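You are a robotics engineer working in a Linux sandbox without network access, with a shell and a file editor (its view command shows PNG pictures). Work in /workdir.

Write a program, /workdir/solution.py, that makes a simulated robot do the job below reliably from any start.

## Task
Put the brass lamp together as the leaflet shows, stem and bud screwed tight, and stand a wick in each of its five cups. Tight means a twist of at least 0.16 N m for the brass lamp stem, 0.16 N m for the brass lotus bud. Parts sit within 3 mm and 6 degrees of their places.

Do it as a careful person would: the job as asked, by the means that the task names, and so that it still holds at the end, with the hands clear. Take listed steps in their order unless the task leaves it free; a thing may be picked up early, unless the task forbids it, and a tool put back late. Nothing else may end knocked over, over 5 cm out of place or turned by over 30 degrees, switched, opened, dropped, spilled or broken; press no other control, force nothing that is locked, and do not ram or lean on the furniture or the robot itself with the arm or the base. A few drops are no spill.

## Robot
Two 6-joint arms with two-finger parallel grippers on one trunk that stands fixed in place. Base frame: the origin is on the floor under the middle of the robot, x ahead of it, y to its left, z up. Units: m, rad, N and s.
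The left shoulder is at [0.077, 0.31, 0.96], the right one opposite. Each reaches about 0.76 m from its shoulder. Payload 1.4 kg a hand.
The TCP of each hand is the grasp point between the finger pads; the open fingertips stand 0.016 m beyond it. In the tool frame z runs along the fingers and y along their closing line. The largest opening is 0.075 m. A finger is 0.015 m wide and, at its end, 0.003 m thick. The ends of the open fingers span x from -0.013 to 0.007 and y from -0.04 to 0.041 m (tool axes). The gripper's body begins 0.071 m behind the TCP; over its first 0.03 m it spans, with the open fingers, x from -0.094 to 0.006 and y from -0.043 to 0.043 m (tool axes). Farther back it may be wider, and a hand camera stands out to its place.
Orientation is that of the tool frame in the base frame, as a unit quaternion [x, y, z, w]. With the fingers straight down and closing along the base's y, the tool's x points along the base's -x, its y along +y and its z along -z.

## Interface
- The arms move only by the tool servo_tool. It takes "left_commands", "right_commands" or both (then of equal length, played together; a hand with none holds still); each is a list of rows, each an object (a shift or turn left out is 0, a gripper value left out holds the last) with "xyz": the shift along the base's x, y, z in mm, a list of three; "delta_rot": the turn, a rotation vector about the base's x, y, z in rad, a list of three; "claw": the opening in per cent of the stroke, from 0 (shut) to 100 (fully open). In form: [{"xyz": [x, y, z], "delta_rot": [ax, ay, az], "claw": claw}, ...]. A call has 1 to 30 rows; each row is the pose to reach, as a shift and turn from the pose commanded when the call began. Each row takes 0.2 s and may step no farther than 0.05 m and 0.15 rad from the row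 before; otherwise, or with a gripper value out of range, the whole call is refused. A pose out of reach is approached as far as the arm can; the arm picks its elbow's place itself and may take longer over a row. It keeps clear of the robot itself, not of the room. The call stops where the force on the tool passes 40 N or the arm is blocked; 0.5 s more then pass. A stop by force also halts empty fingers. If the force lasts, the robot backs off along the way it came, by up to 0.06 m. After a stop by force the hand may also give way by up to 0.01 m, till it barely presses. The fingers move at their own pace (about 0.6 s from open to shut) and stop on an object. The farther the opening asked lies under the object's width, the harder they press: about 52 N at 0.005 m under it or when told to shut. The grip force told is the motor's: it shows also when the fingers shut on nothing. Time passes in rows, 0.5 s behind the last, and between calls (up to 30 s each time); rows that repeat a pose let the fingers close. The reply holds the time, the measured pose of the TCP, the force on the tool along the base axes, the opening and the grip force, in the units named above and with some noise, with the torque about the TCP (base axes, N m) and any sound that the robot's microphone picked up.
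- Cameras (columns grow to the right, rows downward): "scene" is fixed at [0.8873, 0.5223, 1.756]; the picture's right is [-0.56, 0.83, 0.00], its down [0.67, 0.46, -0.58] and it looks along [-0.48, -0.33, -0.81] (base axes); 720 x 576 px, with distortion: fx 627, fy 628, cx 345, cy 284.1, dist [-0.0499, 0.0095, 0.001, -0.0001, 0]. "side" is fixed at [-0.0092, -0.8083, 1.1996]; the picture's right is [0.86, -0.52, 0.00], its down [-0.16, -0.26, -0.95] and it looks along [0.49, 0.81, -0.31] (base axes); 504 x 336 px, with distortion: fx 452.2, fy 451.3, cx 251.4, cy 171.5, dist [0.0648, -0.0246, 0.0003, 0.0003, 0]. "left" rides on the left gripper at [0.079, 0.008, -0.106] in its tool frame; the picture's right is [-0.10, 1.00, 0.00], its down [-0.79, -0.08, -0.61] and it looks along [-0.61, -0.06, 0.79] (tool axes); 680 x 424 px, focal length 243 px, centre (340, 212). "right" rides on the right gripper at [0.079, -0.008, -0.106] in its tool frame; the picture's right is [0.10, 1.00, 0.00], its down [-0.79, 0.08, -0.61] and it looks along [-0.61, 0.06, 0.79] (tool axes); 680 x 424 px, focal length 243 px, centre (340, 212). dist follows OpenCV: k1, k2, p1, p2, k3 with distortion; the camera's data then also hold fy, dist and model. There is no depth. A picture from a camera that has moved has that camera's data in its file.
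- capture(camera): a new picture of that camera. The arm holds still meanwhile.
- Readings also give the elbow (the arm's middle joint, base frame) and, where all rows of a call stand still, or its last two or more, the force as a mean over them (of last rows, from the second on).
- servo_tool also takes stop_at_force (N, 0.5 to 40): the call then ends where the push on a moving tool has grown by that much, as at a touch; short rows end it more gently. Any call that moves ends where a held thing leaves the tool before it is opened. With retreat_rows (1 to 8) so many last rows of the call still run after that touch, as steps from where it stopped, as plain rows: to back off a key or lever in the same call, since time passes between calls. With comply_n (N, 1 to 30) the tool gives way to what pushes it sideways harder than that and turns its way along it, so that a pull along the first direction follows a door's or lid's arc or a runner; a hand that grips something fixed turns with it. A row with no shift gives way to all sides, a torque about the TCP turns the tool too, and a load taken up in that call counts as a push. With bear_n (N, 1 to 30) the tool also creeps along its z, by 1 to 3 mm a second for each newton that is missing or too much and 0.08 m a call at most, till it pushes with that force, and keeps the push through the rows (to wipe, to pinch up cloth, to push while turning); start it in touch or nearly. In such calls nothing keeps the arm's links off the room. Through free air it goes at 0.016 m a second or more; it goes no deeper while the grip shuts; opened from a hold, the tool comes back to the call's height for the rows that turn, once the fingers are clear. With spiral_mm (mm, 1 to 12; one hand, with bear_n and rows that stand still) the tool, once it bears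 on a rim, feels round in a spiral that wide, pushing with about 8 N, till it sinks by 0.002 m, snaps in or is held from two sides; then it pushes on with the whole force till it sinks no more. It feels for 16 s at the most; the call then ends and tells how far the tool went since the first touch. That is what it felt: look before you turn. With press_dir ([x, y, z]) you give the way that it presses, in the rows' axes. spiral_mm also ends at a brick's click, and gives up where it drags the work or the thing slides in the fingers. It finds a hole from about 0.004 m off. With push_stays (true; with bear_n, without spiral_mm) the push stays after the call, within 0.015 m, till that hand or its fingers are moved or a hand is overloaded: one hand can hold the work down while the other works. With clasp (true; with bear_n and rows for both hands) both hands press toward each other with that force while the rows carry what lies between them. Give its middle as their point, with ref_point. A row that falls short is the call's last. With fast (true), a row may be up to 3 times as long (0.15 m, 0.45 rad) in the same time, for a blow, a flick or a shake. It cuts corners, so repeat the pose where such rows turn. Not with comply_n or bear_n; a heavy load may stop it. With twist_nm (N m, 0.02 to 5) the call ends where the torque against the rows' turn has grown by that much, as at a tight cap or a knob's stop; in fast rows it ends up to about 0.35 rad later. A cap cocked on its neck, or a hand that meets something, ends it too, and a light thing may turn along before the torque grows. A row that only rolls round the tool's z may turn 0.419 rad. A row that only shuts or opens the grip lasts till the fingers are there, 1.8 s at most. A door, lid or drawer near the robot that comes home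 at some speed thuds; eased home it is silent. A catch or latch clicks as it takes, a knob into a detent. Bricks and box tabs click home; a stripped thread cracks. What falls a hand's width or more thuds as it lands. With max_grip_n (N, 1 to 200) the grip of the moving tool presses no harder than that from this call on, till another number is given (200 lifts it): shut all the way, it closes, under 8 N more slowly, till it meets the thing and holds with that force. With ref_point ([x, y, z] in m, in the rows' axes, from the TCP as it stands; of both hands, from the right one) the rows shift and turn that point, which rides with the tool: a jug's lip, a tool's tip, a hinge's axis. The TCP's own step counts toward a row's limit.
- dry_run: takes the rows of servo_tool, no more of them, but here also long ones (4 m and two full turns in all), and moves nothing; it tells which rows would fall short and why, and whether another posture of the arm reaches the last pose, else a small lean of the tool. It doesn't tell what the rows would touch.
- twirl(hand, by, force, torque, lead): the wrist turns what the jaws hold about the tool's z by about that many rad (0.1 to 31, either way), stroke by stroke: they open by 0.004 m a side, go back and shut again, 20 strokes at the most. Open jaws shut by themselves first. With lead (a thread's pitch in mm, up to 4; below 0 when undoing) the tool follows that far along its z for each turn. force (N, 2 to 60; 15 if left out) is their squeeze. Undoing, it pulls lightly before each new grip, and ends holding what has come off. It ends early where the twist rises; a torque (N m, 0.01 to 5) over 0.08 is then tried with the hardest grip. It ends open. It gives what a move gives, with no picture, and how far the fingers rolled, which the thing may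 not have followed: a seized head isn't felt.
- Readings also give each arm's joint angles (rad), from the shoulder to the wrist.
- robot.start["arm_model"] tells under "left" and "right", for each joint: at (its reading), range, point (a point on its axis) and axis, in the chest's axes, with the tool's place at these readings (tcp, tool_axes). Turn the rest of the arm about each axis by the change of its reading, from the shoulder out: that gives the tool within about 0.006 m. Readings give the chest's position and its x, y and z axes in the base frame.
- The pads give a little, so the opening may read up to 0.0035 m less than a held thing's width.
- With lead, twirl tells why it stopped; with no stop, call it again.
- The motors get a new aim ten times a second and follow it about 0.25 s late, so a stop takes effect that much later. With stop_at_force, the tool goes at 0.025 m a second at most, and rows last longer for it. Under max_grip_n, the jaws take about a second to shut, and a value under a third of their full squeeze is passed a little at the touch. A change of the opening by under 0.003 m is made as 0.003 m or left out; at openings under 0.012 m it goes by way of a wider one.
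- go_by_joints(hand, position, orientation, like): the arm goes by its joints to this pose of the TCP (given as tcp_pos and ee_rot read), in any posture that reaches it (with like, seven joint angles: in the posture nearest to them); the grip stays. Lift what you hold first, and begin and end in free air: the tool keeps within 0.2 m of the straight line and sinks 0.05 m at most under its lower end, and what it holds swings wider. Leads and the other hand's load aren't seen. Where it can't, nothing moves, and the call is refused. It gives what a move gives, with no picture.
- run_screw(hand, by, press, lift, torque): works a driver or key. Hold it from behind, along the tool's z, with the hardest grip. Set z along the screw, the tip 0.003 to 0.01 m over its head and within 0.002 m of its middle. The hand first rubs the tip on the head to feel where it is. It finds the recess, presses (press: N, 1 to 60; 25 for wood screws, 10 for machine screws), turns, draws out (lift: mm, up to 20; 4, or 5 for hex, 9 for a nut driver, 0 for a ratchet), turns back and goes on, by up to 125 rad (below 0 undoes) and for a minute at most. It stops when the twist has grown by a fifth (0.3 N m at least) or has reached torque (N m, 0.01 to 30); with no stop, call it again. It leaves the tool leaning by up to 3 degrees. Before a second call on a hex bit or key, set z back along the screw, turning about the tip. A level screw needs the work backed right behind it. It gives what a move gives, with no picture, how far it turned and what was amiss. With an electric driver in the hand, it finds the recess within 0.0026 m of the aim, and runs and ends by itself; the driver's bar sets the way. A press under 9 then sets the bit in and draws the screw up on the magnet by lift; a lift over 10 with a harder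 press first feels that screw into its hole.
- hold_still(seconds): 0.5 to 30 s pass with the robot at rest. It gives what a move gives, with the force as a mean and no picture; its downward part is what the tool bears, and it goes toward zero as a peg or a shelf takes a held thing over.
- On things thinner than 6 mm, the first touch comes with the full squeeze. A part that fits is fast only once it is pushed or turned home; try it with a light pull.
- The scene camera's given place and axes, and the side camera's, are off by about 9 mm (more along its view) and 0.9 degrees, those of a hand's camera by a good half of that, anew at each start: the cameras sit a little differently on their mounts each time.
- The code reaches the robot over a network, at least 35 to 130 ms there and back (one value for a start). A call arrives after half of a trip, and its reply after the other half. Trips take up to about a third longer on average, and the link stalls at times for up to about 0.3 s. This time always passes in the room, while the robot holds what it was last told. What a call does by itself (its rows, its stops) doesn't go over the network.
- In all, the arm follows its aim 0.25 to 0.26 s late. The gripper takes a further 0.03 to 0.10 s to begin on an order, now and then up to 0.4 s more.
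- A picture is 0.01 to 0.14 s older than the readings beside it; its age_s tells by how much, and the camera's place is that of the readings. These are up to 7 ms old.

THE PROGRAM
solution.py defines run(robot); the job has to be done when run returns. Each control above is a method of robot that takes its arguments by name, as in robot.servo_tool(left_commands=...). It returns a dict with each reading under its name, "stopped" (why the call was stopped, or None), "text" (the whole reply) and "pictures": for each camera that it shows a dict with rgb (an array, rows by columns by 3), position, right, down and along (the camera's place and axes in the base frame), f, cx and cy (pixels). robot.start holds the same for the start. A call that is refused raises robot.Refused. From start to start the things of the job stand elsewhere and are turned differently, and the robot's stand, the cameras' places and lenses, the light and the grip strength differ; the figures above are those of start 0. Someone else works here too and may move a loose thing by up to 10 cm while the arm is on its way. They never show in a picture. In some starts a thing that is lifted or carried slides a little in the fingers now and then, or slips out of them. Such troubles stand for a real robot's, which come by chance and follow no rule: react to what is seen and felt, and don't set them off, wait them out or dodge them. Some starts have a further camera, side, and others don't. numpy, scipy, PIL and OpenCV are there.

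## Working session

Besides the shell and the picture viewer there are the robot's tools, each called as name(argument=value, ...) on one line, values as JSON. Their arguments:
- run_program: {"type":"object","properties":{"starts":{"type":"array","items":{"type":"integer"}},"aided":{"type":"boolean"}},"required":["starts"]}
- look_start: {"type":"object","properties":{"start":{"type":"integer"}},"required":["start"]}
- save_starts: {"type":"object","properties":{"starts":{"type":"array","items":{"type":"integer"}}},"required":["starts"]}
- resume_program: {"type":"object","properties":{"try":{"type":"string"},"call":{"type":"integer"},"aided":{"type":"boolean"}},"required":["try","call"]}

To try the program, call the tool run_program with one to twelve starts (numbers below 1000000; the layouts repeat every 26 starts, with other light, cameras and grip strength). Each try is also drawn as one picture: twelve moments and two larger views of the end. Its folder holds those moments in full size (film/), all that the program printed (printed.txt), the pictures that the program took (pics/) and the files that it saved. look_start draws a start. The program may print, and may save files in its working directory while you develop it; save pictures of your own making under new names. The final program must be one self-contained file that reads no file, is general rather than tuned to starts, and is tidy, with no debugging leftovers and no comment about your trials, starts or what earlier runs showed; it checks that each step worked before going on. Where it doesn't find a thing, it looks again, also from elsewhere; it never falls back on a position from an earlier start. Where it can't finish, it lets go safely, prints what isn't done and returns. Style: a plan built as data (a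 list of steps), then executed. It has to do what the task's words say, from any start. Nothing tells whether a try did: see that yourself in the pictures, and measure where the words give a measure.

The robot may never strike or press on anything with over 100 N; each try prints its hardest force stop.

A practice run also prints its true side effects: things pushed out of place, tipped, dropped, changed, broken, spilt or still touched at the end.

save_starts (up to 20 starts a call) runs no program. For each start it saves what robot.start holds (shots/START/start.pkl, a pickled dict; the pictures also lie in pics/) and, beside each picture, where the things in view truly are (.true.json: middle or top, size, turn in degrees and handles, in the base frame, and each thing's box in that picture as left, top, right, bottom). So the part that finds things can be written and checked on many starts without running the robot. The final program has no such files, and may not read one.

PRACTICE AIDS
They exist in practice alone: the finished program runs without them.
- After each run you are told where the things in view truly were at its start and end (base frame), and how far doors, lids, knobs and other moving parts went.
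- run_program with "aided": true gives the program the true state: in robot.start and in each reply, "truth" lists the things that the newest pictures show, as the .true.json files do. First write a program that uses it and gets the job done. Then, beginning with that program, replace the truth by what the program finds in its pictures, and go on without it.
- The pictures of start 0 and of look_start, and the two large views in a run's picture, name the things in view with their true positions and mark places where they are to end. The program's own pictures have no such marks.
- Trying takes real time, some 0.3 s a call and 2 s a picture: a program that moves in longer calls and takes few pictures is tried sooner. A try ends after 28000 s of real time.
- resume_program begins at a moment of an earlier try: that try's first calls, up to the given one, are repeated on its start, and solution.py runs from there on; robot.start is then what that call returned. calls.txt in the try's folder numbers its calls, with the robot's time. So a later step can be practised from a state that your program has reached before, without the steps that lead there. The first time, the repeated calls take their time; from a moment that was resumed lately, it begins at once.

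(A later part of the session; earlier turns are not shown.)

```bash
cd /workdir && cat dev/src/70_job.py
```

```text
# ---------------------------------------------------------------- the job

SURVEY = {  # tool poses for the first pictures: x, y, z, heading, lean, roll
    "left": [(0.27, 0.28, 1.06, -0.1, 0.6, 0.0), (0.42, 0.2, 1.06, -0.2, 0.5, 0.0), (0.30, 0.10, 0.96, -0.2, 0.1, 0.0),
             (0.38, 0.06, 0.96, -0.6, 0.15, 1.1), (0.46, 0.05, 0.96, -0.1, 0.3, 0.0), (0.38, -0.03, 0.98, -1.2, 0.4, 0.0),
             (0.33, -0.04, 0.95, -0.8, 0.15, -0.9)],
    "right": [(0.33, -0.47, 0.97, -0.3, 0.3, 0.0), (0.37, -0.45, 0.88, 0.2, 0.25, 0.0), (0.28, -0.30, 1.04, 0.0, 0.6, 0.0),
              (0.40, -0.30, 0.96, 0.0, 0.1, 1.2), (0.52, -0.27, 0.95, 0.0, 0.25, 0.0), (0.43, -0.17, 0.98, 1.0, 0.35, 0.0),
              (0.27, -0.17, 0.95, 0.1, 0.05, 0.0), (0.38, -0.08, 0.96, 0.6, 0.15, -1.1), (0.47, -0.08, 0.955, 0.1, 0.3, 0.0),
              (0.35, 0.06, 0.97, 0.8, 0.3, 0.0)]}
SEATS = {FOOT: 0.0, DISH: 42 * MM, STEM: 56 * MM, RING: 155 * MM, BUD: 171 * MM}  # heights in the finished lamp
STUDS = {DISH: FOOT, STEM: FOOT, RING: STEM, BUD: STEM}  # on whose stud each part goes
THREADS, LEAD = {STEM: 6 * np.pi, BUD: 12 * np.pi}, 0.2 * MM  # about how far they turn till tight, and sink for each rad
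TIGHT = 0.22  # N m; the task asks for 0.16
CUP_FLOORS = CUPS @ shift(z=2.5 * MM)
SEATED = np.r_[2 * MM, 2 * MM, 2 * MM, 0.01, 0.01, 0.2]  # doubts about a part on the lamp,
GRIPPED = np.r_[[1.2 * MM] * 3, [0.03] * 3]  # about one in the hand,
SLIPPED = np.r_[[5 * MM] * 3, [0.2] * 3]  # and about one that has slid there


def best_fit(trials, views, screens, reaches=(8, 5, 3, 3, 2, 2)):
    """Fit each (part, doubt) and give the best part; a later one has to be clearly better."""
    best = None
    for part, doubt in trials:
        fit_outline(part, views, doubt, screens, reaches)
        if best is None or part.match > best.match + 0.04:
            best = part
    return best


class Job:
    """What is known of the counter and the lamp, and the steps that work on them."""

    def __init__(self, robot):
        self.arms = [Arm(robot, name) for name in SURVEY]
        self.chance = np.random.default_rng(0)
        self.scene = None
        self.lamp, self.cups = {}, {}  # the parts put together, by shape, and the wicks, by cup
        self.turned = {}  # how far the stem and the bud have been screwed on
        self.last_seen = None  # where a part got lost

    def loose(self, shape):
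        return [part for part in self.scene.without(*self.lamp.values(), *self.cups.values()) if part.shape is shape]

    # moving

    def move(self, arm, pose, opening=None):
        goal, slack = arm.backward(pose)
        if slack < 0:
            raise Trouble("a pose is out of reach")
        postures = plan_path(arm, self.scene, goal, max(arm.width, opening or 0), self.chance)
        note("move", arm.name, pose[:3, 3], len(postures))
        arm.run(eased(arm, postures), opening)
        arm.trim(postures[-1] - postures[-2])

    def park(self, arm):
        pose = tool_pose(0.15, 0.56 * arm.side, 1.07, 1.25 * arm.side, 0.5)
        if norm(arm.pose[:3, 3] - pose[:3, 3]) > 0.05:
            self.move(arm, pose)

    def travel(self, arm, pose, opening=None):
        """Bring one hand to the pose, with the other out of its way."""
        self.park(self.arms[arm is self.arms[0]])
        self.move(arm, pose, opening)

    def back_off(self, arm):
        arm.withdraw(arm.pose @ shift(z=-RUN_UP))

    def lift(self, arm):
        arm.withdraw(shift(z=LIFT) @ arm.pose)

    # looking

    def views_of(self, arm, part, near, eyes=(), count=2, lowest=0.0):
        """Pictures of the part from round the pose near, from sides unlike each other and the given eyes."""
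        views = []
        for _ in range(count):
            self.travel(arm, plan_vantage(arm, self.scene, part, near, [*eyes, *(view.eye for view in views)], self.chance, lowest))
            views.append(arm.look())
        return views

    def views_from_above(self, part, lowest=0.0):
        x, y, z = part.middle
        arm = min(self.arms, key=lambda arm: abs(y - 0.8 * arm.base[1] - 0.2 * arm.pose[1, 3]))
        away = part.middle - arm.base
        near = tool_pose(x, y, z, np.arctan2(away[1], away[0]), np.clip(3.5 * (norm(away[:2]) - 0.38), 0, 0.9))
        return self.views_of(arm, part, shift(z=max(0.05, lowest - z - 0.02)) @ near @ shift(z=-0.05), lowest=lowest)

    def survey(self):
        """Calibrate both hands and find the board, the mat and the parts."""
        aside = lambda arm: arm.follow(straight(arm.pose, tool_pose(0.22, 0.36 * arm.side, 1.0, 0, 0.1), 0.04, 0.13))
        views = []
        for arm, other in (self.arms, self.arms[::-1]):
            aside(other)
            for place in SURVEY[arm.name]:
                arm.follow(straight(arm.pose, tool_pose(*place), 0.04, 0.12))
                views.append(arm.look())
        calibrate(self.arms, views)
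        board = find_board(views)
        self.scene = scene = Scene(board, find_mat(views, board))
        for shape in (FOOT, DISH, RING, STEM, BUD, WICK):
            places = scene.places_for(shape, board[:3, 3] + (0, 0.04, 0), np.array([0.18, 0.36]))
            scene.parts += search(shape, views, places, scene, len(CUPS) if shape is WICK else 1)
        note("survey", board[:3, 3], self.scene.mat[:3, 3], *[f"\n   {p.shape.name} {p.middle} {p.tilt / DEG:.0f} {p.match:.2f}" for p in scene.parts])

    def seek(self, shape, wanted=1):
        """Look over the counter, from the likeliest place on, till so many loose parts of this shape are known."""
        scene, views = self.scene, []
        likeliest = transform(scene.board.pose, PEG + (0.04, 0, 0)) if self.last_seen is None else self.last_seen
        spots = transform(scene.board.pose, grid((-0.13, -0.27, 0), (0.13, 0.39, 0), 0.13).reshape(-1, 3))
        for spot in [likeliest, *sorted(spots, key=lambda spot: norm(spot - likeliest))]:
            missing = wanted - len(self.loose(shape))
            if missing <= 0:
                break
            with suppress(Trouble):
                mark = Part(WICK, shift(*spot[:2], scene.ground(spot)))
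                views = views[-6:] + self.views_from_above(mark, lowest=0.87 if STEM in self.lamp else 0.93)
                scene.parts += search(shape, views, scene.places_for(shape, spot, 0.1), scene, missing)
            note("seek", shape.name, spot, [(p.middle, round(p.match, 2)) for p in self.loose(shape)])
        self.last_seen = None
        if not self.loose(shape):
            raise Trouble(f"the {shape.name} wasn't found")
        return self.loose(shape)

    def refind(self, part, views):
        """Bring a loose part in line with fresh views; if it has gone far, the step has to begin again."""
        scene, shape, before = self.scene, part.shape, part.middle
        trials = [(Part(shape, part.pose), ANYHOW)]
        if part.tilt < 12 * DEG:
            yaw = np.arctan2(part.pose[1, 0], part.pose[0, 0])
            trials.insert(0, (Part(shape, shift(*part.pose[:2, 3], scene.ground(before)) @ turn("z", yaw)), STANDING))
        found = best_fit(trials, views, scene.screens(part))
        scene.parts.remove(part)
        note("refind", shape.name, (twist_between(part.pose, found.pose) * 1e3).round(1), "tilt %.0f match %.2f colour %.2f" % (found.tilt / DEG, found.match, colour_share(found, views)), [v.id for v in views])
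        if found.match < 0.7 or colour_share(found, views) < 0.6:
            near = search(shape, views, scene.places_for(shape, before, 0.12), scene, 1)
            near += [found] * bool(found.match > 0.5 and colour_share(found, views) > 0.7)
            if not near:
                self.last_seen = before
                raise Trouble(f"the {shape.name} is no longer there")
            found = max(near, key=lambda near: near.match)
        part.pose, part.match = found.pose, found.match
        scene.parts.append(part)
        if norm(part.middle - before) > 15 * MM:
            raise Trouble(f"the {shape.name} has been moved")

    def height_of(self, shape):
        """How high a part sits on the lamp just now."""
        return SEATS[shape] + (LEAD * max(THREADS[shape] - self.turned[shape], 0) if shape in THREADS else 0)

    def column(self):
        """The lamp's round parts as one part."""
        bodies = [(shape.bodies[0][0], shift(z=self.height_of(shape))) for shape in self.lamp if shape is not RING]
        return Part(Shape("lamp", bodies, core=(0, 0)), shift(*self.lamp[FOOT].pose[:2, 3], TABLE))

    def refind_lamp(self, views):
        """Bring the lamp in line with fresh views and tell whether they show it; if it has gone far, the step has to begin again."""
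        column, before = self.column(), self.lamp[FOOT].middle
        screens = self.scene.screens(*(part for part in self.lamp.values() if part.shape is not RING))
        found = best_fit([(self.column(), STANDING)], views, screens, (8, 5, 3, 2))
        if found.match < 0.55:
            trials = [(found, STANDING)] + [(Part(column.shape, pose), STANDING) for pose in brassy_places(column.shape, column.pose, views)]
            found = best_fit(trials, views, self.scene.screens(*self.lamp.values(), *self.cups.values()), (8, 5, 3, 2))
        note("lamp", (twist_between(self.lamp[FOOT].pose, found.pose) * 1e3).round(1), "match %.2f" % found.match, [v.id for v in views])
        if found.match < 0.5:
            return False
        for shape, part in self.lamp.items():
            yaw = np.arctan2(part.pose[1, 0], part.pose[0, 0]) if shape is RING else 0.0
            part.pose = shift(*transform(found.pose, self.height_of(shape) * UP)) @ turn("z", yaw)
        if RING in self.lamp:
            ring = self.lamp[RING]
            trials = [(Part(RING, ring.pose @ turn("z", yaw * DEG)), SEATED) for yaw in (0, 12, -12, 24, -24, 36)]
            best = best_fit(trials, views, self.scene.screens(ring), reaches=(5, 3, 2))
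            note("ring", (twist_between(ring.pose, best.pose) * 1e3).round(1), "match %.2f" % best.match)
            ring.pose, ring.match = best.pose, best.match
            for cup, wick in self.cups.items():
                wick.pose = ring.pose @ CUP_FLOORS[cup]
        if norm(self.lamp[FOOT].middle - before) > 15 * MM:
            raise Trouble("the lamp has been moved")
        return True

    def sight_lamp(self, arm, part, near, views=()):
        """Look at a part of the lamp from two sides round the pose near, and from more till the lamp is made out."""
        views = list(views)
        for count in range(2, 6):
            views += self.views_of(arm, part, near, [view.eye for view in views], count - len(views))
            if self.refind_lamp(views):
                return views
            part = self.lamp[FOOT]
        raise Trouble("the lamp can't be made out")

    def refind_held(self, arm, views):
        """See how the part sits in the hand."""
        views = [view.as_from(arm.joints) for view in views]
        tool = views[0].tool
        found = best_fit([(arm.held.moved(tool), doubt) for doubt in (GRIPPED, SLIPPED)], views, [], reaches=(6, 4, 3, 2))
        note("held", found.shape.name, (twist_between(tool @ arm.held.pose @ shift(*found.shape.middle), found.pose @ shift(*found.shape.middle)) * 1e3).round(1), "match %.2f" % found.match, "w %.1f" % (arm.width * 1e3), [v.id for v in views])
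        if found.match > 0.4:
            arm.held = found.moved(inverse(tool))

    # taking and giving

    def take(self, part, goals):
        """Pick the part up in a grip that suits one of the goals or a resting place; gives the route."""
        shape = part.shape
        route = plan_route(self.arms, self.scene, part, goals)
        if route.arm:
            near = route.take @ shift(z=-RUN_UP)
            views = self.views_of(route.arm, part, near, [(near @ route.arm.mount)[:3, 3]])
        else:
            views = self.views_from_above(part)
        self.refind(part, views)
        route = plan_route(self.arms, self.scene, part, goals)
        if not route.arm:
            raise Trouble(f"the {shape.name} is out of reach")
        arm, planned = route.arm, part.pose
        note("route", shape.name, arm.name, "%.1f" % route.cost, (inverse(part.pose) @ route.take)[:3, 2:].T, "relay" * all(route.goal is not goal for goal in goals))
        self.travel(arm, route.take @ shift(z=-RUN_UP), route.width + FINGER_ROOM)
        views.append(arm.look())
        last = best_fit([(Part(shape, planned), SEATED)], views[-1:], self.scene.screens(part))
        self.refind(part, views if last.match > 0.4 else views[-1:])
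        take = part.pose @ inverse(planned) @ route.take
        arm.approach(take, -RUN_UP * take[:3, 2])
        arm.grip(0, 5 if shape is WICK else 8 if route.width > 0.04 else 200)
        note("gripped", shape.name, "%.1f" % (arm.width * 1e3), (twist_between(take, arm.pose) * 1e3).round(1))
        if not 0.4 * route.width < arm.width < route.width + 4 * MM:
            raise Trouble(f"the {shape.name} isn't between the fingers")
        self.scene.parts.remove(part)
        arm.held = part.moved(inverse(arm.pose))
        pads = transform(inverse(take), part.middle)[1] - arm.held.middle[1]
        arm.held = arm.held.moved(shift(y=pads))  # the jaws centre it
        arm.burden_point = arm.held.middle
        arm.bear(shape.weight)
        self.lift(arm)
        self.check_hold(arm)
        return route

    def check_hold(self, arm):
        if arm.width < 0.3 * arm.held.shape.width:
            raise Trouble(f"the {arm.held.shape.name} has slipped out")

    def let_go(self, arm):
        """Open the hand and draw it back; gives the part as it was left."""
        part, arm.held = arm.held.moved(arm.pose), None
        self.scene.parts.append(part)
        arm.bear(0, arm.width + FINGER_ROOM)
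        self.back_off(arm)
        return part

    def set_down(self, arm, goals):
        """Put the held part at one of the goals; gives that goal's number and the part."""
        k, pose = plan_giving(arm, self.scene, goals)
        self.travel(arm, shift(z=LIFT) @ pose)
        held = arm.held
        self.refind_held(arm, [arm.look()])
        if norm(held.skin - arm.held.skin).max() > MM:
            pose = plan_giving(arm, self.scene, goals[k:k + 1])[1]
        above = shift(z=8 * MM) @ pose
        asked = arm.approach(above, (LIFT - 8 * MM) * UP)
        arm.follow(straight(above, pose, 3 * MM) + (asked - above))
        note("down", (twist_between(pose, arm.pose) * 1e3).round(1), "rise %.1f" % (1e3 * ((pose @ arm.held.pose)[2, 3] - goals[k][2, 3])))
        self.check_hold(arm)
        return k, self.let_go(arm)

    def fetch(self, shape, goals):
        """Get a part into a hand that can put it at one of the goals, by way of resting places if need be; gives that arm."""
        for arm in self.arms:
            if arm.held:
                return arm
        part = min(self.seek(shape), key=lambda part: (part.tries, part.tilt < 30 * DEG, part.middle[1]))
        part.tries += 1
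        for _ in range(3):
            route = self.take(part, goals)
            if any(route.goal is goal for goal in goals):
                return route.arm
            part = self.set_down(route.arm, [route.goal])[1]
        raise Trouble(f"no grip on the {shape.name} will do")

    def recover(self, keep_hold):
        """Draw the hands back, and empty them unless they are to keep hold."""
        for arm in self.arms:
            cramped = self.scene and clearances(arm, self.scene, arm.joints[None], arm.width)[1].min() < MARGIN
            if arm.held and arm.width > 0.3 * arm.held.shape.width:
                if cramped:
                    self.lift(arm)
                if not keep_hold:
                    self.set_down(arm, resting_places(self.scene, arm.held.moved(arm.pose), self.scene.parts))
                continue
            if arm.held:
                self.last_seen, arm.held = arm.pose[:3, 3], None
            arm.bear(0, np.clip(arm.width + FINGER_ROOM, 0.03, MAX_OPENING))
            if cramped:
                self.back_off(arm)

    # the steps

    def find_foot(self):
        for shape in (STEM, FOOT):
            part = self.seek(shape)[0]
        self.lamp[FOOT] = part
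        self.scene.mind_leaflet(part)

    def mount(self, shape):
        """Put a part on its stud."""
        if shape in self.lamp:
            return
        carrier = self.lamp[STUDS[shape]]
        depth = SEATS[carrier.shape] + carrier.shape.height - SEATS[shape]
        seat_on = lambda carrier: carrier.pose @ shift(z=carrier.shape.height - depth)
        arm = self.fetch(shape, [seat_on(carrier)])
        above = lambda height: shift(z=depth + height) @ plan_giving(arm, self.scene, [seat_on(carrier)])[1]
        views = self.sight_lamp(arm, carrier, above(0.03))
        self.refind_held(arm, views)
        self.travel(arm, above(0.02))
        views.append(arm.look())
        self.refind_lamp(views)
        self.refind_held(arm, views[-1:])
        stud = best_fit([(Part(carrier.shape, carrier.pose), SEATED)], views, self.scene.screens(carrier), reaches=(3, 2))
        note("stud", (twist_between(carrier.pose, stud.pose) * 1e3).round(1), "%.2f" % stud.match)
        seat = shift(*seat_on(stud if stud.match > 0.6 else carrier)[:3, 3])
        seated = plan_giving(arm, self.scene, [seat])[1]
        self.thread(arm, shift(z=seat[2, 3] - (seated @ arm.held.pose)[2, 3]) @ seated, depth)
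        self.lamp[shape] = self.let_go(arm)
        self.turned[shape] = 0.0
        self.check_seat(arm, self.lamp[shape])

    def thread(self, arm, seated, depth):
        """Feel for the stud, which reaches by depth above the seat, and slide the held part down on it."""
        shape, top = arm.held.shape, (seated @ arm.held.pose)[:3, 3] + depth * UP
        asked = arm.approach(shift(z=depth + 6 * MM) @ seated, 14 * MM * UP)

        def peck(spot):
            start = shift(*spot) @ asked
            arm.follow([*straight(arm.pose, shift(z=start[2, 3] - arm.pose[2, 3]) @ arm.pose, 6 * MM), start, start,
                        *straight(start, shift(z=-19 * MM) @ start, 4 * MM)])
            self.check_hold(arm)
            reached = (arm.pose @ arm.held.pose)[:3, 3] - top
            note("peck", (spot[:2] * 1e3).round(1), (reached * 1e3).round(1), arm.force)
            return reached

        # a screwed part drops only a little, so a touch beside its hole first tells the stud's true height
        level = max(peck(6 * MM * unit(seated[:3, 1] * (1, 1, 0)))[2], -5 * MM) if shape in THREADS else -5 * MM
        spots = grid((-8 * MM, -8 * MM, 0), (8 * MM, 8 * MM, 0), 0.5 * MM).reshape(-1, 3)
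        takes = lambda offset: np.exp(-(norm((spots - offset)[..., :2]) / (1.5 * MM)) ** 4)
        belief = 1 / (1 + (norm(spots) / (3 * MM)) ** 2) ** 2
        for _ in range(24):
            spot = spots[(takes(spots[:, None]) @ belief).argmax()]
            reached = peck(spot)
            if reached[2] < level - 2.3 * MM and norm(reached[:2]) < 10 * MM:
                break
            level = max(level, (level + reached[2]) / 2)
            belief *= (1 - 0.7 * takes(spot)) * (1 - 0.7 * takes(reached))
        else:
            raise Trouble(f"the {shape.name} doesn't go on its stud")
        if shape not in THREADS:
            arm.follow(straight(arm.pose, shift(z=-depth - reached[2] - 4 * MM) @ arm.pose, 4 * MM))
        note("seated", (((arm.pose @ arm.held.pose)[:3, 3] - top + depth * UP) * 1e3).round(1), arm.force)

    def verify(self, arm, part, doubts, sits_right):
        """Look at a part just put on the lamp, twice if need be; gives it as it was seen if it doesn't sit right."""
        views = [arm.look()]
        for count in (1, 2):
            views += self.views_of(arm, part, arm.pose, [view.eye for view in views], count)
            views = self.sight_lamp(arm, part, arm.pose, views)
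            found = best_fit([(Part(part.shape, part.pose), doubt) for doubt in doubts], views, self.scene.screens(part))
            note("seat", part.shape.name, ((found.middle - part.middle) * 1e3).round(1), "tilt %.1f match %.2f" % (found.tilt / DEG, found.match))
            if found.match > 0.5 and found.tilt < 6 * DEG and sits_right(found.middle - part.middle):
                return None
        return found

    def check_seat(self, arm, part):
        """See that a part is at its place on the lamp; if not, it counts as loose again."""
        astray = self.verify(arm, part, (SEATED, SLIPPED), lambda miss: norm(miss) < 5 * MM)
        if astray:
            part.pose = astray.pose
            del self.lamp[part.shape]
            raise Trouble(f"the {part.shape.name} doesn't sit right")

    def tighten(self, shape):
        """Turn a part clockwise, stroke by stroke, till the wrist feels it tight."""
        self.mount(shape)
        part = self.lamp[shape]
        arm, first, sweep = plan_strokes(self.arms, self.scene, part)
        note("strokes", arm.name, "%.0f" % (sweep / DEG), (inverse(part.pose) @ first)[:3, 2:].T)
        count = int(np.ceil(sweep / (30 * DEG)))
        stroke = turn("z", np.linspace(0, -sweep, 4 * count + 1)) @ inverse(part.pose) @ first
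        views = self.sight_lamp(arm, self.column(), part.pose @ stroke[2 * count] @ shift(z=-RUN_UP))
        self.travel(arm, part.pose @ stroke[0] @ shift(z=-RUN_UP), shape.width + FINGER_ROOM)
        self.refind_lamp(views + [arm.look()])
        arm.approach(part.pose @ stroke[0], -RUN_UP * stroke[0, :3, 2])

        def resistance(start, end):
            arm.follow(part.pose @ stroke[4 * start + 1:4 * end + 1])
            return arm.moment[2]

        idle, tight, limit = [resistance(leg, leg + 1) for leg in range(count)], 0, max(self.turned[shape], THREADS[shape]) + 15
        note("idle", np.array(idle))
        while tight < 2:
            if self.turned[shape] > limit:
                raise Trouble(f"the {shape.name} doesn't get tight")
            views = [arm.look()]
            arm.follow(part.pose @ stroke[-2::-1])
            self.refind_lamp(views + [arm.look()])
            arm.grip(0)
            if arm.width < 0.5 * shape.width:
                raise Trouble(f"the {shape.name} isn't between the fingers")
            arm.burden, arm.burden_point = np.r_[1.5 * UP, 0, 0, 0], np.zeros(3)
            marks = range(count + 1) if tight or self.turned[shape] + sweep > THREADS[shape] - 1 else (0, count)
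            for start, end in zip(marks, marks[1:]):
                torque = resistance(start, end) - idle[end - 1]
                self.turned[shape] += sweep * (end - start) / count
                tight = tight + 1 if torque > TIGHT and self.turned[shape] > 0.6 * THREADS[shape] else 0
                note("turn", "%.1f %.2f" % (self.turned[shape], torque), (twist_between(part.pose @ stroke[4 * end], arm.pose) * 1e3).round(0), arm.force, "%.1f" % (arm.width * 1e3))
                if tight == 2:
                    break
            arm.bear(0, shape.width + FINGER_ROOM)
        self.turned[shape] = max(self.turned[shape], THREADS[shape])
        self.back_off(arm)

    def fill_cups(self, count):
        """Stand wicks in the cups till so many are filled."""
        while len(self.cups) < count:
            ring, free = self.lamp[RING], [cup for cup in range(len(CUPS)) if cup not in self.cups]
            goals = lambda: list(ring.pose @ CUP_FLOORS[free] @ shift(z=1.0 * MM))
            arm = self.fetch(WICK, goals())
            views = self.sight_lamp(arm, ring, shift(z=LIFT) @ plan_giving(arm, self.scene, goals())[1])
            self.refind_held(arm, views)
            k, wick = self.set_down(arm, goals())
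            self.cups[free[k]] = wick
            self.check_wick(arm, free[k])

    def check_wick(self, arm, cup):
        """See that a wick stands upright in the middle of this cup; if not, it counts as loose again."""
        wick = self.cups[cup]
        astray = self.verify(arm, wick, (SEATED * (1, 1, 0.5, 1, 1, 1), SLIPPED), lambda miss: norm(miss[:2]) < 2.8 * MM)
        if astray:
            wick.pose = astray.pose
            del self.cups[cup]
            raise Trouble("a wick doesn't stand right")

    def clear_hands(self):
        for arm in self.arms:
            self.park(arm)


PLAN = [
    ("look the counter over", Job.survey),
    ("find the foot", Job.find_foot),
    ("put the dish on the foot", Job.mount, DISH),
    ("stand the stem on the foot", Job.mount, STEM),
    ("screw the stem tight", Job.tighten, STEM),
    ("put the ring on the stem", Job.mount, RING),
    ("stand the bud on the stem", Job.mount, BUD),
    ("screw the bud tight", Job.tighten, BUD),
    *[(f"stand wick {count} in a cup", Job.fill_cups, count) for count in range(1, len(CUPS) + 1)],
    ("draw the hands back", Job.clear_hands),
]
ATTEMPTS = 8


def carry_out(job, title, action, *arguments):
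    """Do one step, afresh after each trouble; tells whether it got done."""
    for attempt in range(ATTEMPTS):
        try:
            action(job, *arguments)
            return True
        except Trouble as trouble:
            print(f"{title}: {trouble}")
            note("TROUBLE", title, trouble)
        for _ in range(3):
            with suppress(Trouble):
                job.recover(keep_hold=attempt % 2 == 0)
                break
    return False


def run(robot):
    job = Job(robot)
    for number, step in enumerate(PLAN):
        if not carry_out(job, *step):
            with suppress(Trouble):
                job.clear_hands()
            print("Not done: " + "; ".join(title for title, *_ in PLAN[number:]))
            return
    print("The lamp is put together, with a wick in each cup.")
```

```bash
cd /workdir && cat dev/ba1.py; cat dev/ba0.py; ls /tmp/ba_* | head -80; cat dev/x_peck3.py; cat dev/x_job.py dev/harness.py dev/build.py
```

```text
from off import *
import scipy.sparse as sp
L0,ARMS,_=load('007_start8')
NAMES=dict(off=slice(0,6),mount=slice(6,12),bt=slice(12,15),br=slice(15,18),sag=slice(18,24),link=slice(24,33),gain=slice(33,39),play=slice(39,45));NP=45
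def cam(h,v,m0,p,tw):
    a=v['reading']+p[0:6]+tw+p[18:24]*v['tau']+p[33:39]*v['motors']+p[39:45]*v['play'];k=p[24:33]
    T=shift(*p[12:15])@STAND_LEAN@nudged(shift(*ARMS[h].base),np.r_[0,0,0,p[15:18]])@turn('z',a[0])@shift(SHOULDER+k[0],k[1])@turn('y',a[1])@shift(z=UPPER_ARM+k[2])@turn('y',a[2])@shift(FOREARM[0]+k[3],0,FOREARM[1])@turn('y',a[3])@shift(0,k[7],-WRIST+k[4])@turn('x',a[4])@shift(k[8])@FINGERS_DOWN@turn('z',a[5])@shift(*(TCP_OFFSET+(k[5],0,k[6])))
    return T@nudged(m0,p[6:12])
def prep(s):
    D=pickle.load(open('/tmp/ba_%d.pkl'%s,'rb'));rng=np.random.default_rng(0);F=D['F'];F=F[rng.permutation(len(F))];key=(F[:,0]*100+F[:,1]).astype(int);o=np.argsort(key,kind='stable');F,key=F[o],key[o]
    rank=np.arange(len(F))-np.searchsorted(key,key);cnt=np.bincount(key)[key];D['F']=F[(rank<25)&(cnt>=8)]
    for v in D['views']:
        a=ARMS[v['hand']];a.burden=np.r_[-UP*(v['held'][0] if v['held'] else 0),0,0,0];a.burden_point=v['held'][1] if v['held'] else np.zeros(3);v['tau']=a.torques(v['motors']);v['play']=np.clip((v['reading']-v['motors']-SAG*v['tau'])/PLAY,-1,1)*(np.arange(6)==0)
    return D
def solve(D,sig,use=None,tws=.05,P0=None,tols=(12,8,5,3,2.5,2.5)):
    V=D['views'];n=len(V);H=('left','right');use=np.arange(n) if use is None else np.array(use)
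    P=np.zeros((2,NP)) if P0 is None else P0.copy();TW=np.zeros((n,6));pr=[]
    for k,h in enumerate(H):
        if P0 is None: P[k,:6]=D['arms'][h]['offset'];P[k,6:12]=twist_between(D['arms'][h]['m0'],D['arms'][h]['mount'])
        s=np.full(NP,1e-7)
        for nm,x in sig.items(): s[NAMES[nm]]=x
        W=np.diag(s**-2.);W[6:12,6:12]=D['arms'][h]['w'];pr.append(W)
    PR=linalg.block_diag(*pr,np.eye(6*n)/(tws*DEG)**2);N=len(PR)
    ev=[(f,r[np.isin(r[:,0],use)&np.isin(r[:,1],use)]) for f,r in((feature_misses,D['F']),(counter_misses,D['C']))]
    free=np.flatnonzero(np.diag(pr[0])<1e13)
    def cams(): return np.array([cam(v['hand'],v,D['arms'][v['hand']]['m0'],P[H.index(v['hand'])],TW[i]) for i,v in enumerate(V)])
    for it,tol in enumerate(tols):
        C=cams()
        if it in(0,2):
            M=np.zeros((n,6,N))
            for i in use:
                v=V[i];k=H.index(v['hand']);m0=D['arms'][v['hand']]['m0']
                for j in free:
                    d=cam(v['hand'],v,m0,P[k]+1e-6*np.eye(NP)[j],TW[i]);R=d[:3,:3]@C[i,:3,:3].T;M[i,:,k*NP+j]=np.r_[d[:3,3]-C[i,:3,3],R[2,1],R[0,2],R[1,0]]/1e-6
                M[i,:,2*NP+6*i:2*NP+6*i+6]=M[i,:,k*NP:k*NP+6]
            M=M.reshape(-1,N)
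        x=np.r_[P.ravel(),TW.ravel()];A=np.zeros((6*n,6*n));b=np.zeros(6*n);cost=0
        for f,rows in ev:
            pairs=rows[:,:2].astype(int);eyes=C[pairs,:3,3];rays=np.einsum('nkij,nkj->nki',C[pairs,:3,:3],rows[:,2:8].reshape(-1,2,3));miss=f(eyes,rays)/rows[:,8:]
            S=np.stack([(f(eyes+u[:,:3],rays+np.cross(u[:,3:],rays))/rows[:,8:]-miss)/1e-6 for u in 1e-6*np.eye(12).reshape(12,2,6)],-1)
            cols=np.broadcast_to((6*pairs[:,:,None]+np.arange(6)).reshape(-1,1,12),S.shape);J=sp.csr_matrix((S.ravel(),cols.ravel(),np.arange(miss.size+1)*12),(miss.size,6*n))
            u=(norm(miss)/tol)**2;t=np.repeat(.2/(1+u)**2,miss.shape[1]);A+=(J.T@J.multiply(t[:,None])).toarray();b+=J.T@(t*miss.ravel());cost+=.2*tol**2*(u/(1+u)).sum()
        Wt=PR+M.T@A@M;x0=x;x=x-np.linalg.solve(Wt,PR@x+M.T@b);P=x[:2*NP].reshape(2,NP);TW=x[2*NP:].reshape(n,6)
    return dict(P=P,TW=TW,cost=cost,prior=x0[2*NP:]@PR[2*NP:,2*NP:]@x0[2*NP:],C=cams(),cov=np.linalg.inv(Wt)[:2*NP,:2*NP],W=Wt)
S=(0,1,2,3,4,6,7,9,12,20)
OFF=np.array([.4,.4,.4,2.5,2.5,2.5])*DEG
def one(s):
    D=prep(s);o=''
    for nm,sig in(('A',dict(off=2*DEG)),('B',dict(off=OFF,bt=.012)),('C',dict(off=OFF,bt=.012,br=(.01,.01,1e-7))),('D',dict(off=OFF,bt=.012,br=(.01,.01,1e-7),sag=np.array([1e-5,.05,.05,.4,.8,1e-5])*DEG,play=.1*DEG)),('E',dict(off=OFF,bt=.012,br=(.01,.01,1e-7),sag=np.array([1e-5,.05,.05,.4,.8,1e-5])*DEG,play=.1*DEG,link=.004,gain=.01))):
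        r=solve(D,sig);pickle.dump(r,open(f'/tmp/ba_{s}_{nm}.pkl','wb'));o+='  %s %.0f (tw %.0f)'%(nm,r['cost']+r['prior'],r['prior'])
    return '%d n=%d '%(s,len(D['views']))+o
if __name__=='__main__':
    from multiprocessing import Pool
    for o in Pool(2).imap(one,S): print(o,flush=True)
# cache evidence (features over all views, counter patches over survey views) and motor states for each run
from off import *
from multiprocessing import Pool
def do(s):
    L,job,V=loadj('019_start%d'%s,step=1)
    for v in V:
        if v.held: v.clear=v.clear*(1-cv2.dilate(v.silhouette(v.held.skin),np.ones((9,9))))
    V=V[:17]+V[17:][::max(1,len(V[17:])//45)]
    F=match_features(V)
    C=match_counter(V[:17],3)
    out=dict(F=F,C=C,views=[dict(id=v.id,hand=v.arm.name,reading=v.reading,held=v.held and(v.held.shape.weight,v.held.middle),motors=(np.delete(L['calls'][v.call-2][2][v.arm.name+'_joint angles'],2)-JOINT_ZERO)*v.arm.signs) for v in V],
      arms={a.name:dict(offset=a.offset,mount=a.mount) for a in job.arms},home={h:(np.delete(L['start'][h+'_joint angles'],2)-JOINT_ZERO)*a.signs for a in job.arms for h in[a.name]})
    L,arms,V=load('019_start%d'%s)
    for h,a in arms.items(): out['arms'][h]['w']=find_fingers(a,[v for v in V[:17] if v.arm is a]);out['arms'][h]['m0']=a.mount
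    pickle.dump(out,open('/tmp/ba_%d.pkl'%s,'wb'));return s,len(out['views']),len(F),len(C)
if __name__=='__main__':
    for o in Pool(2).imap(do,(0,1,2,3,4,6,7,9,12,20)): print(o,flush=True)
/tmp/ba_0.pkl
/tmp/ba_0_A.pkl
/tmp/ba_0_B.pkl
/tmp/ba_0_C.pkl
/tmp/ba_0_D.pkl
/tmp/ba_0_E.pkl
/tmp/ba_1.pkl
/tmp/ba_12.pkl
/tmp/ba_12_A.pkl
/tmp/ba_12_B.pkl
/tmp/ba_12_C.pkl
/tmp/ba_12_D.pkl
/tmp/ba_12_E.pkl
/tmp/ba_1_A.pkl
/tmp/ba_1_B.pkl
/tmp/ba_1_C.pkl
/tmp/ba_1_D.pkl
/tmp/ba_1_E.pkl
/tmp/ba_2.pkl
/tmp/ba_20.pkl
/tmp/ba_20_A.pkl
/tmp/ba_20_B.pkl
/tmp/ba_20_C.pkl
/tmp/ba_20_D.pkl
/tmp/ba_20_E.pkl
/tmp/ba_2_A.pkl
/tmp/ba_2_B.pkl
/tmp/ba_2_C.pkl
/tmp/ba_2_D.pkl
/tmp/ba_2_E.pkl
/tmp/ba_3.pkl
/tmp/ba_3_A.pkl
/tmp/ba_3_B.pkl
/tmp/ba_3_C.pkl
/tmp/ba_3_D.pkl
/tmp/ba_3_E.pkl
/tmp/ba_4.pkl
/tmp/ba_4_A.pkl
/tmp/ba_4_B.pkl
/tmp/ba_4_C.pkl
/tmp/ba_4_D.pkl
/tmp/ba_4_E.pkl
/tmp/ba_6.pkl
/tmp/ba_6_A.pkl
/tmp/ba_6_B.pkl
/tmp/ba_6_C.pkl
/tmp/ba_6_D.pkl
/tmp/ba_6_E.pkl
/tmp/ba_7.pkl
/tmp/ba_7_A.pkl
/tmp/ba_7_B.pkl
/tmp/ba_7_C.pkl
/tmp/ba_7_D.pkl
/tmp/ba_7_E.pkl
/tmp/ba_9.pkl
/tmp/ba_9_A.pkl
/tmp/ba_9_B.pkl
/tmp/ba_9_C.pkl
/tmp/ba_9_D.pkl
/tmp/ba_9_E.pkl
def main(robot):
    seated,depth,job=restore(robot);arm=[a for a in job.arms if a.held][0];arm.burden=np.r_[-2.8*UP,0,0,0]
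    seat=shift(*(seated@arm.held.pose)[:3,3]);top=seat[:3,3]+depth*UP+(0,-1.8*MM,0);away=top-arm.base
    F=shift(*top)@turn('z',np.arctan2(away[1],away[0]))
    where=lambda:transform(inverse(F),(arm.pose@arm.held.pose)[:3,3])*1e3
    tr=lambda:[(t['centre'],t['tilt']) for t in arm.robot.truth if 'stem' in t['name']]
    for tilt in(10,6,14):
      for t in (0,1.5,-1.5,2.5,-2.5,.7,3.3):
        arm.follow(straight(arm.pose,shift(z=top[2]+.02-(arm.pose@arm.held.pose)[2,3])@arm.pose,8*MM));job.refind_held(arm,[arm.look()])
        S=inverse(shift(*seat[:3,3])@make_pose((0,0,0),F[:3,:3]))@plan_giving(arm,job.scene,[seat])[1]
        at=lambda r,h,a:F@shift(r*MM,(t-.3)*MM,h*MM)@turn('y',-a*DEG)@S
        arm.follow([*straight(arm.pose,at(-4,22,tilt),8*MM,.05),at(-4,22,tilt),*straight(at(-4,22,tilt),at(-4,-2.5,tilt),4.1*MM)]);R=[where()]
        arm.follow(straight(at(-4,-2.5,tilt),at(2,-5,tilt),3.3*MM));R.append(where());T=tr()
        arm.follow(straight(at(2,-5,tilt),at(0,-8,0),4*MM,.04));R.append(where())
        note('peck',tilt,t,*[r.round(1) for r in R],T,tr())
run=guarded(main)
def main(robot):
    first=0
    if 'STATE' in globals():
        first,job=restore(robot)
        if 'PATCH' in globals(): first=PATCH(job,first)
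    else: job=Job(robot)
    for number in range(first,min(len(PLAN),LAST)):
        note('STEP',PLAN[number][0],'t=%s'%(_CALLS[-1][2].get('time') if _CALLS else 0))
        if not carry_out(job,*PLAN[number]):
            print('FAILED',PLAN[number][0]);note('FAILED');return
        checkpoint('s%d'%(number+1),(number+1,job))
    note('DONE t=%s'%_CALLS[-1][2].get('time'))
LAST=99
run=guarded(main)
import pickle,base64,zlib,traceback,time as _time
np.set_printoptions(precision=4,suppress=True,linewidth=220)
_OUT=open('out.txt','w'); _VIEWS=[]; _CALLS=[]
def note(*w):
    print('[%d]'%len(_CALLS),*w,file=_OUT); _OUT.flush()
_lk=Arm.look
def _look(arm):
    s=_lk(arm); pic=arm.picture; s.id=len(_VIEWS)
    _VIEWS.append(dict(hand=arm.name,pic={k:pic[k] for k in('f','cx','cy')},png=cv2.imencode('.png',np.asarray(pic['rgb']))[1],reading=s.reading.copy(),width=s.width,offset=arm.offset.copy(),mount=arm.mount.copy(),call=len(_CALLS),held=arm.held and (arm.held.shape.name,arm.held.pose.copy())))
    return s
Arm.look=_look
class Spy:
    def __init__(s,r): s.r=r; s.start=r.start; s.Refused=r.Refused; s.truth=r.start.get('truth')
    def __getattr__(s,n):
        def f(**k):
            o=getattr(s.r,n)(**k)
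            if o.get('truth'): s.truth=o['truth']
            _CALLS.append((n,k,{a:b for a,b in o.items() if a!='pictures'}))
            return o
        return f
def dump(robot):
    pickle.dump(dict(views=_VIEWS,calls=_CALLS,start={k:v for k,v in robot.start.items() if k!='pictures'},cams={h:{k:v for k,v in p.items() if k!='rgb'} for h,p in robot.start.get('pictures',{}).items()}),open('log.pkl','wb'))
def guarded(fn):
    def run(robot):
        r=Spy(robot)
        try: fn(r)
        except BaseException: note(traceback.format_exc()); print('EXC')
        finally: dump(r)
    return run
_POINTS={}
class _P(pickle.Pickler):
    def persistent_id(s,o):
        if isinstance(o,(Spy,)) or type(o).__name__=='Fake': return 'robot'
        if isinstance(o,Shape): return o.name
        if isinstance(o,View): return 'view'
        if isinstance(o,np.ndarray) and o.shape==(424,680,3): return 'rgb'
    def reducer_override(s,o):
        if isinstance(o,type) and globals().get(o.__name__) is o: return (eval,('_G[%r]'%o.__name__,))
        return NotImplemented
def freeze(state):
    import io;b=io.BytesIO();_P(b).dump(state);return b.getvalue()
def thaw(blob,robot):
    import io,builtins;builtins._G=globals()
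    u=pickle.Unpickler(io.BytesIO(blob));u.persistent_load=lambda k:robot if k=='robot' else None if k=='view' else np.zeros((424,680,3),np.uint8) if k=='rgb' else globals()[k.upper()]
    return u.load()
def restore(robot): return thaw(zlib.decompress(base64.b85decode(STATE)),robot)
def checkpoint(name,state):
    note('checkpoint',name);open('state_%s_%d.pkl'%(name,len(_CALLS)),'wb').write(freeze(state))
import sys,glob,base64,pickle,zlib
# build.py [harness.py] [state.pkl]  -> solution.py
src=''.join(open(f).read() for f in sorted(glob.glob('/workdir/dev/src/*.py')))
open('/workdir/dev/lamp.py','w').write(src)
if len(sys.argv)>1 and sys.argv[1]!='lib':
    src+='\n'+open('/workdir/dev/harness.py').read()
    if len(sys.argv)>2: src+='\nSTATE=%r\n'%base64.b85encode(zlib.compress(open(sys.argv[2],'rb').read())).decode()
    src+='\n'+open(sys.argv[1]).read()
if len(sys.argv)<2 or sys.argv[1]!='lib': open('/workdir/solution.py','w').write(src)
```

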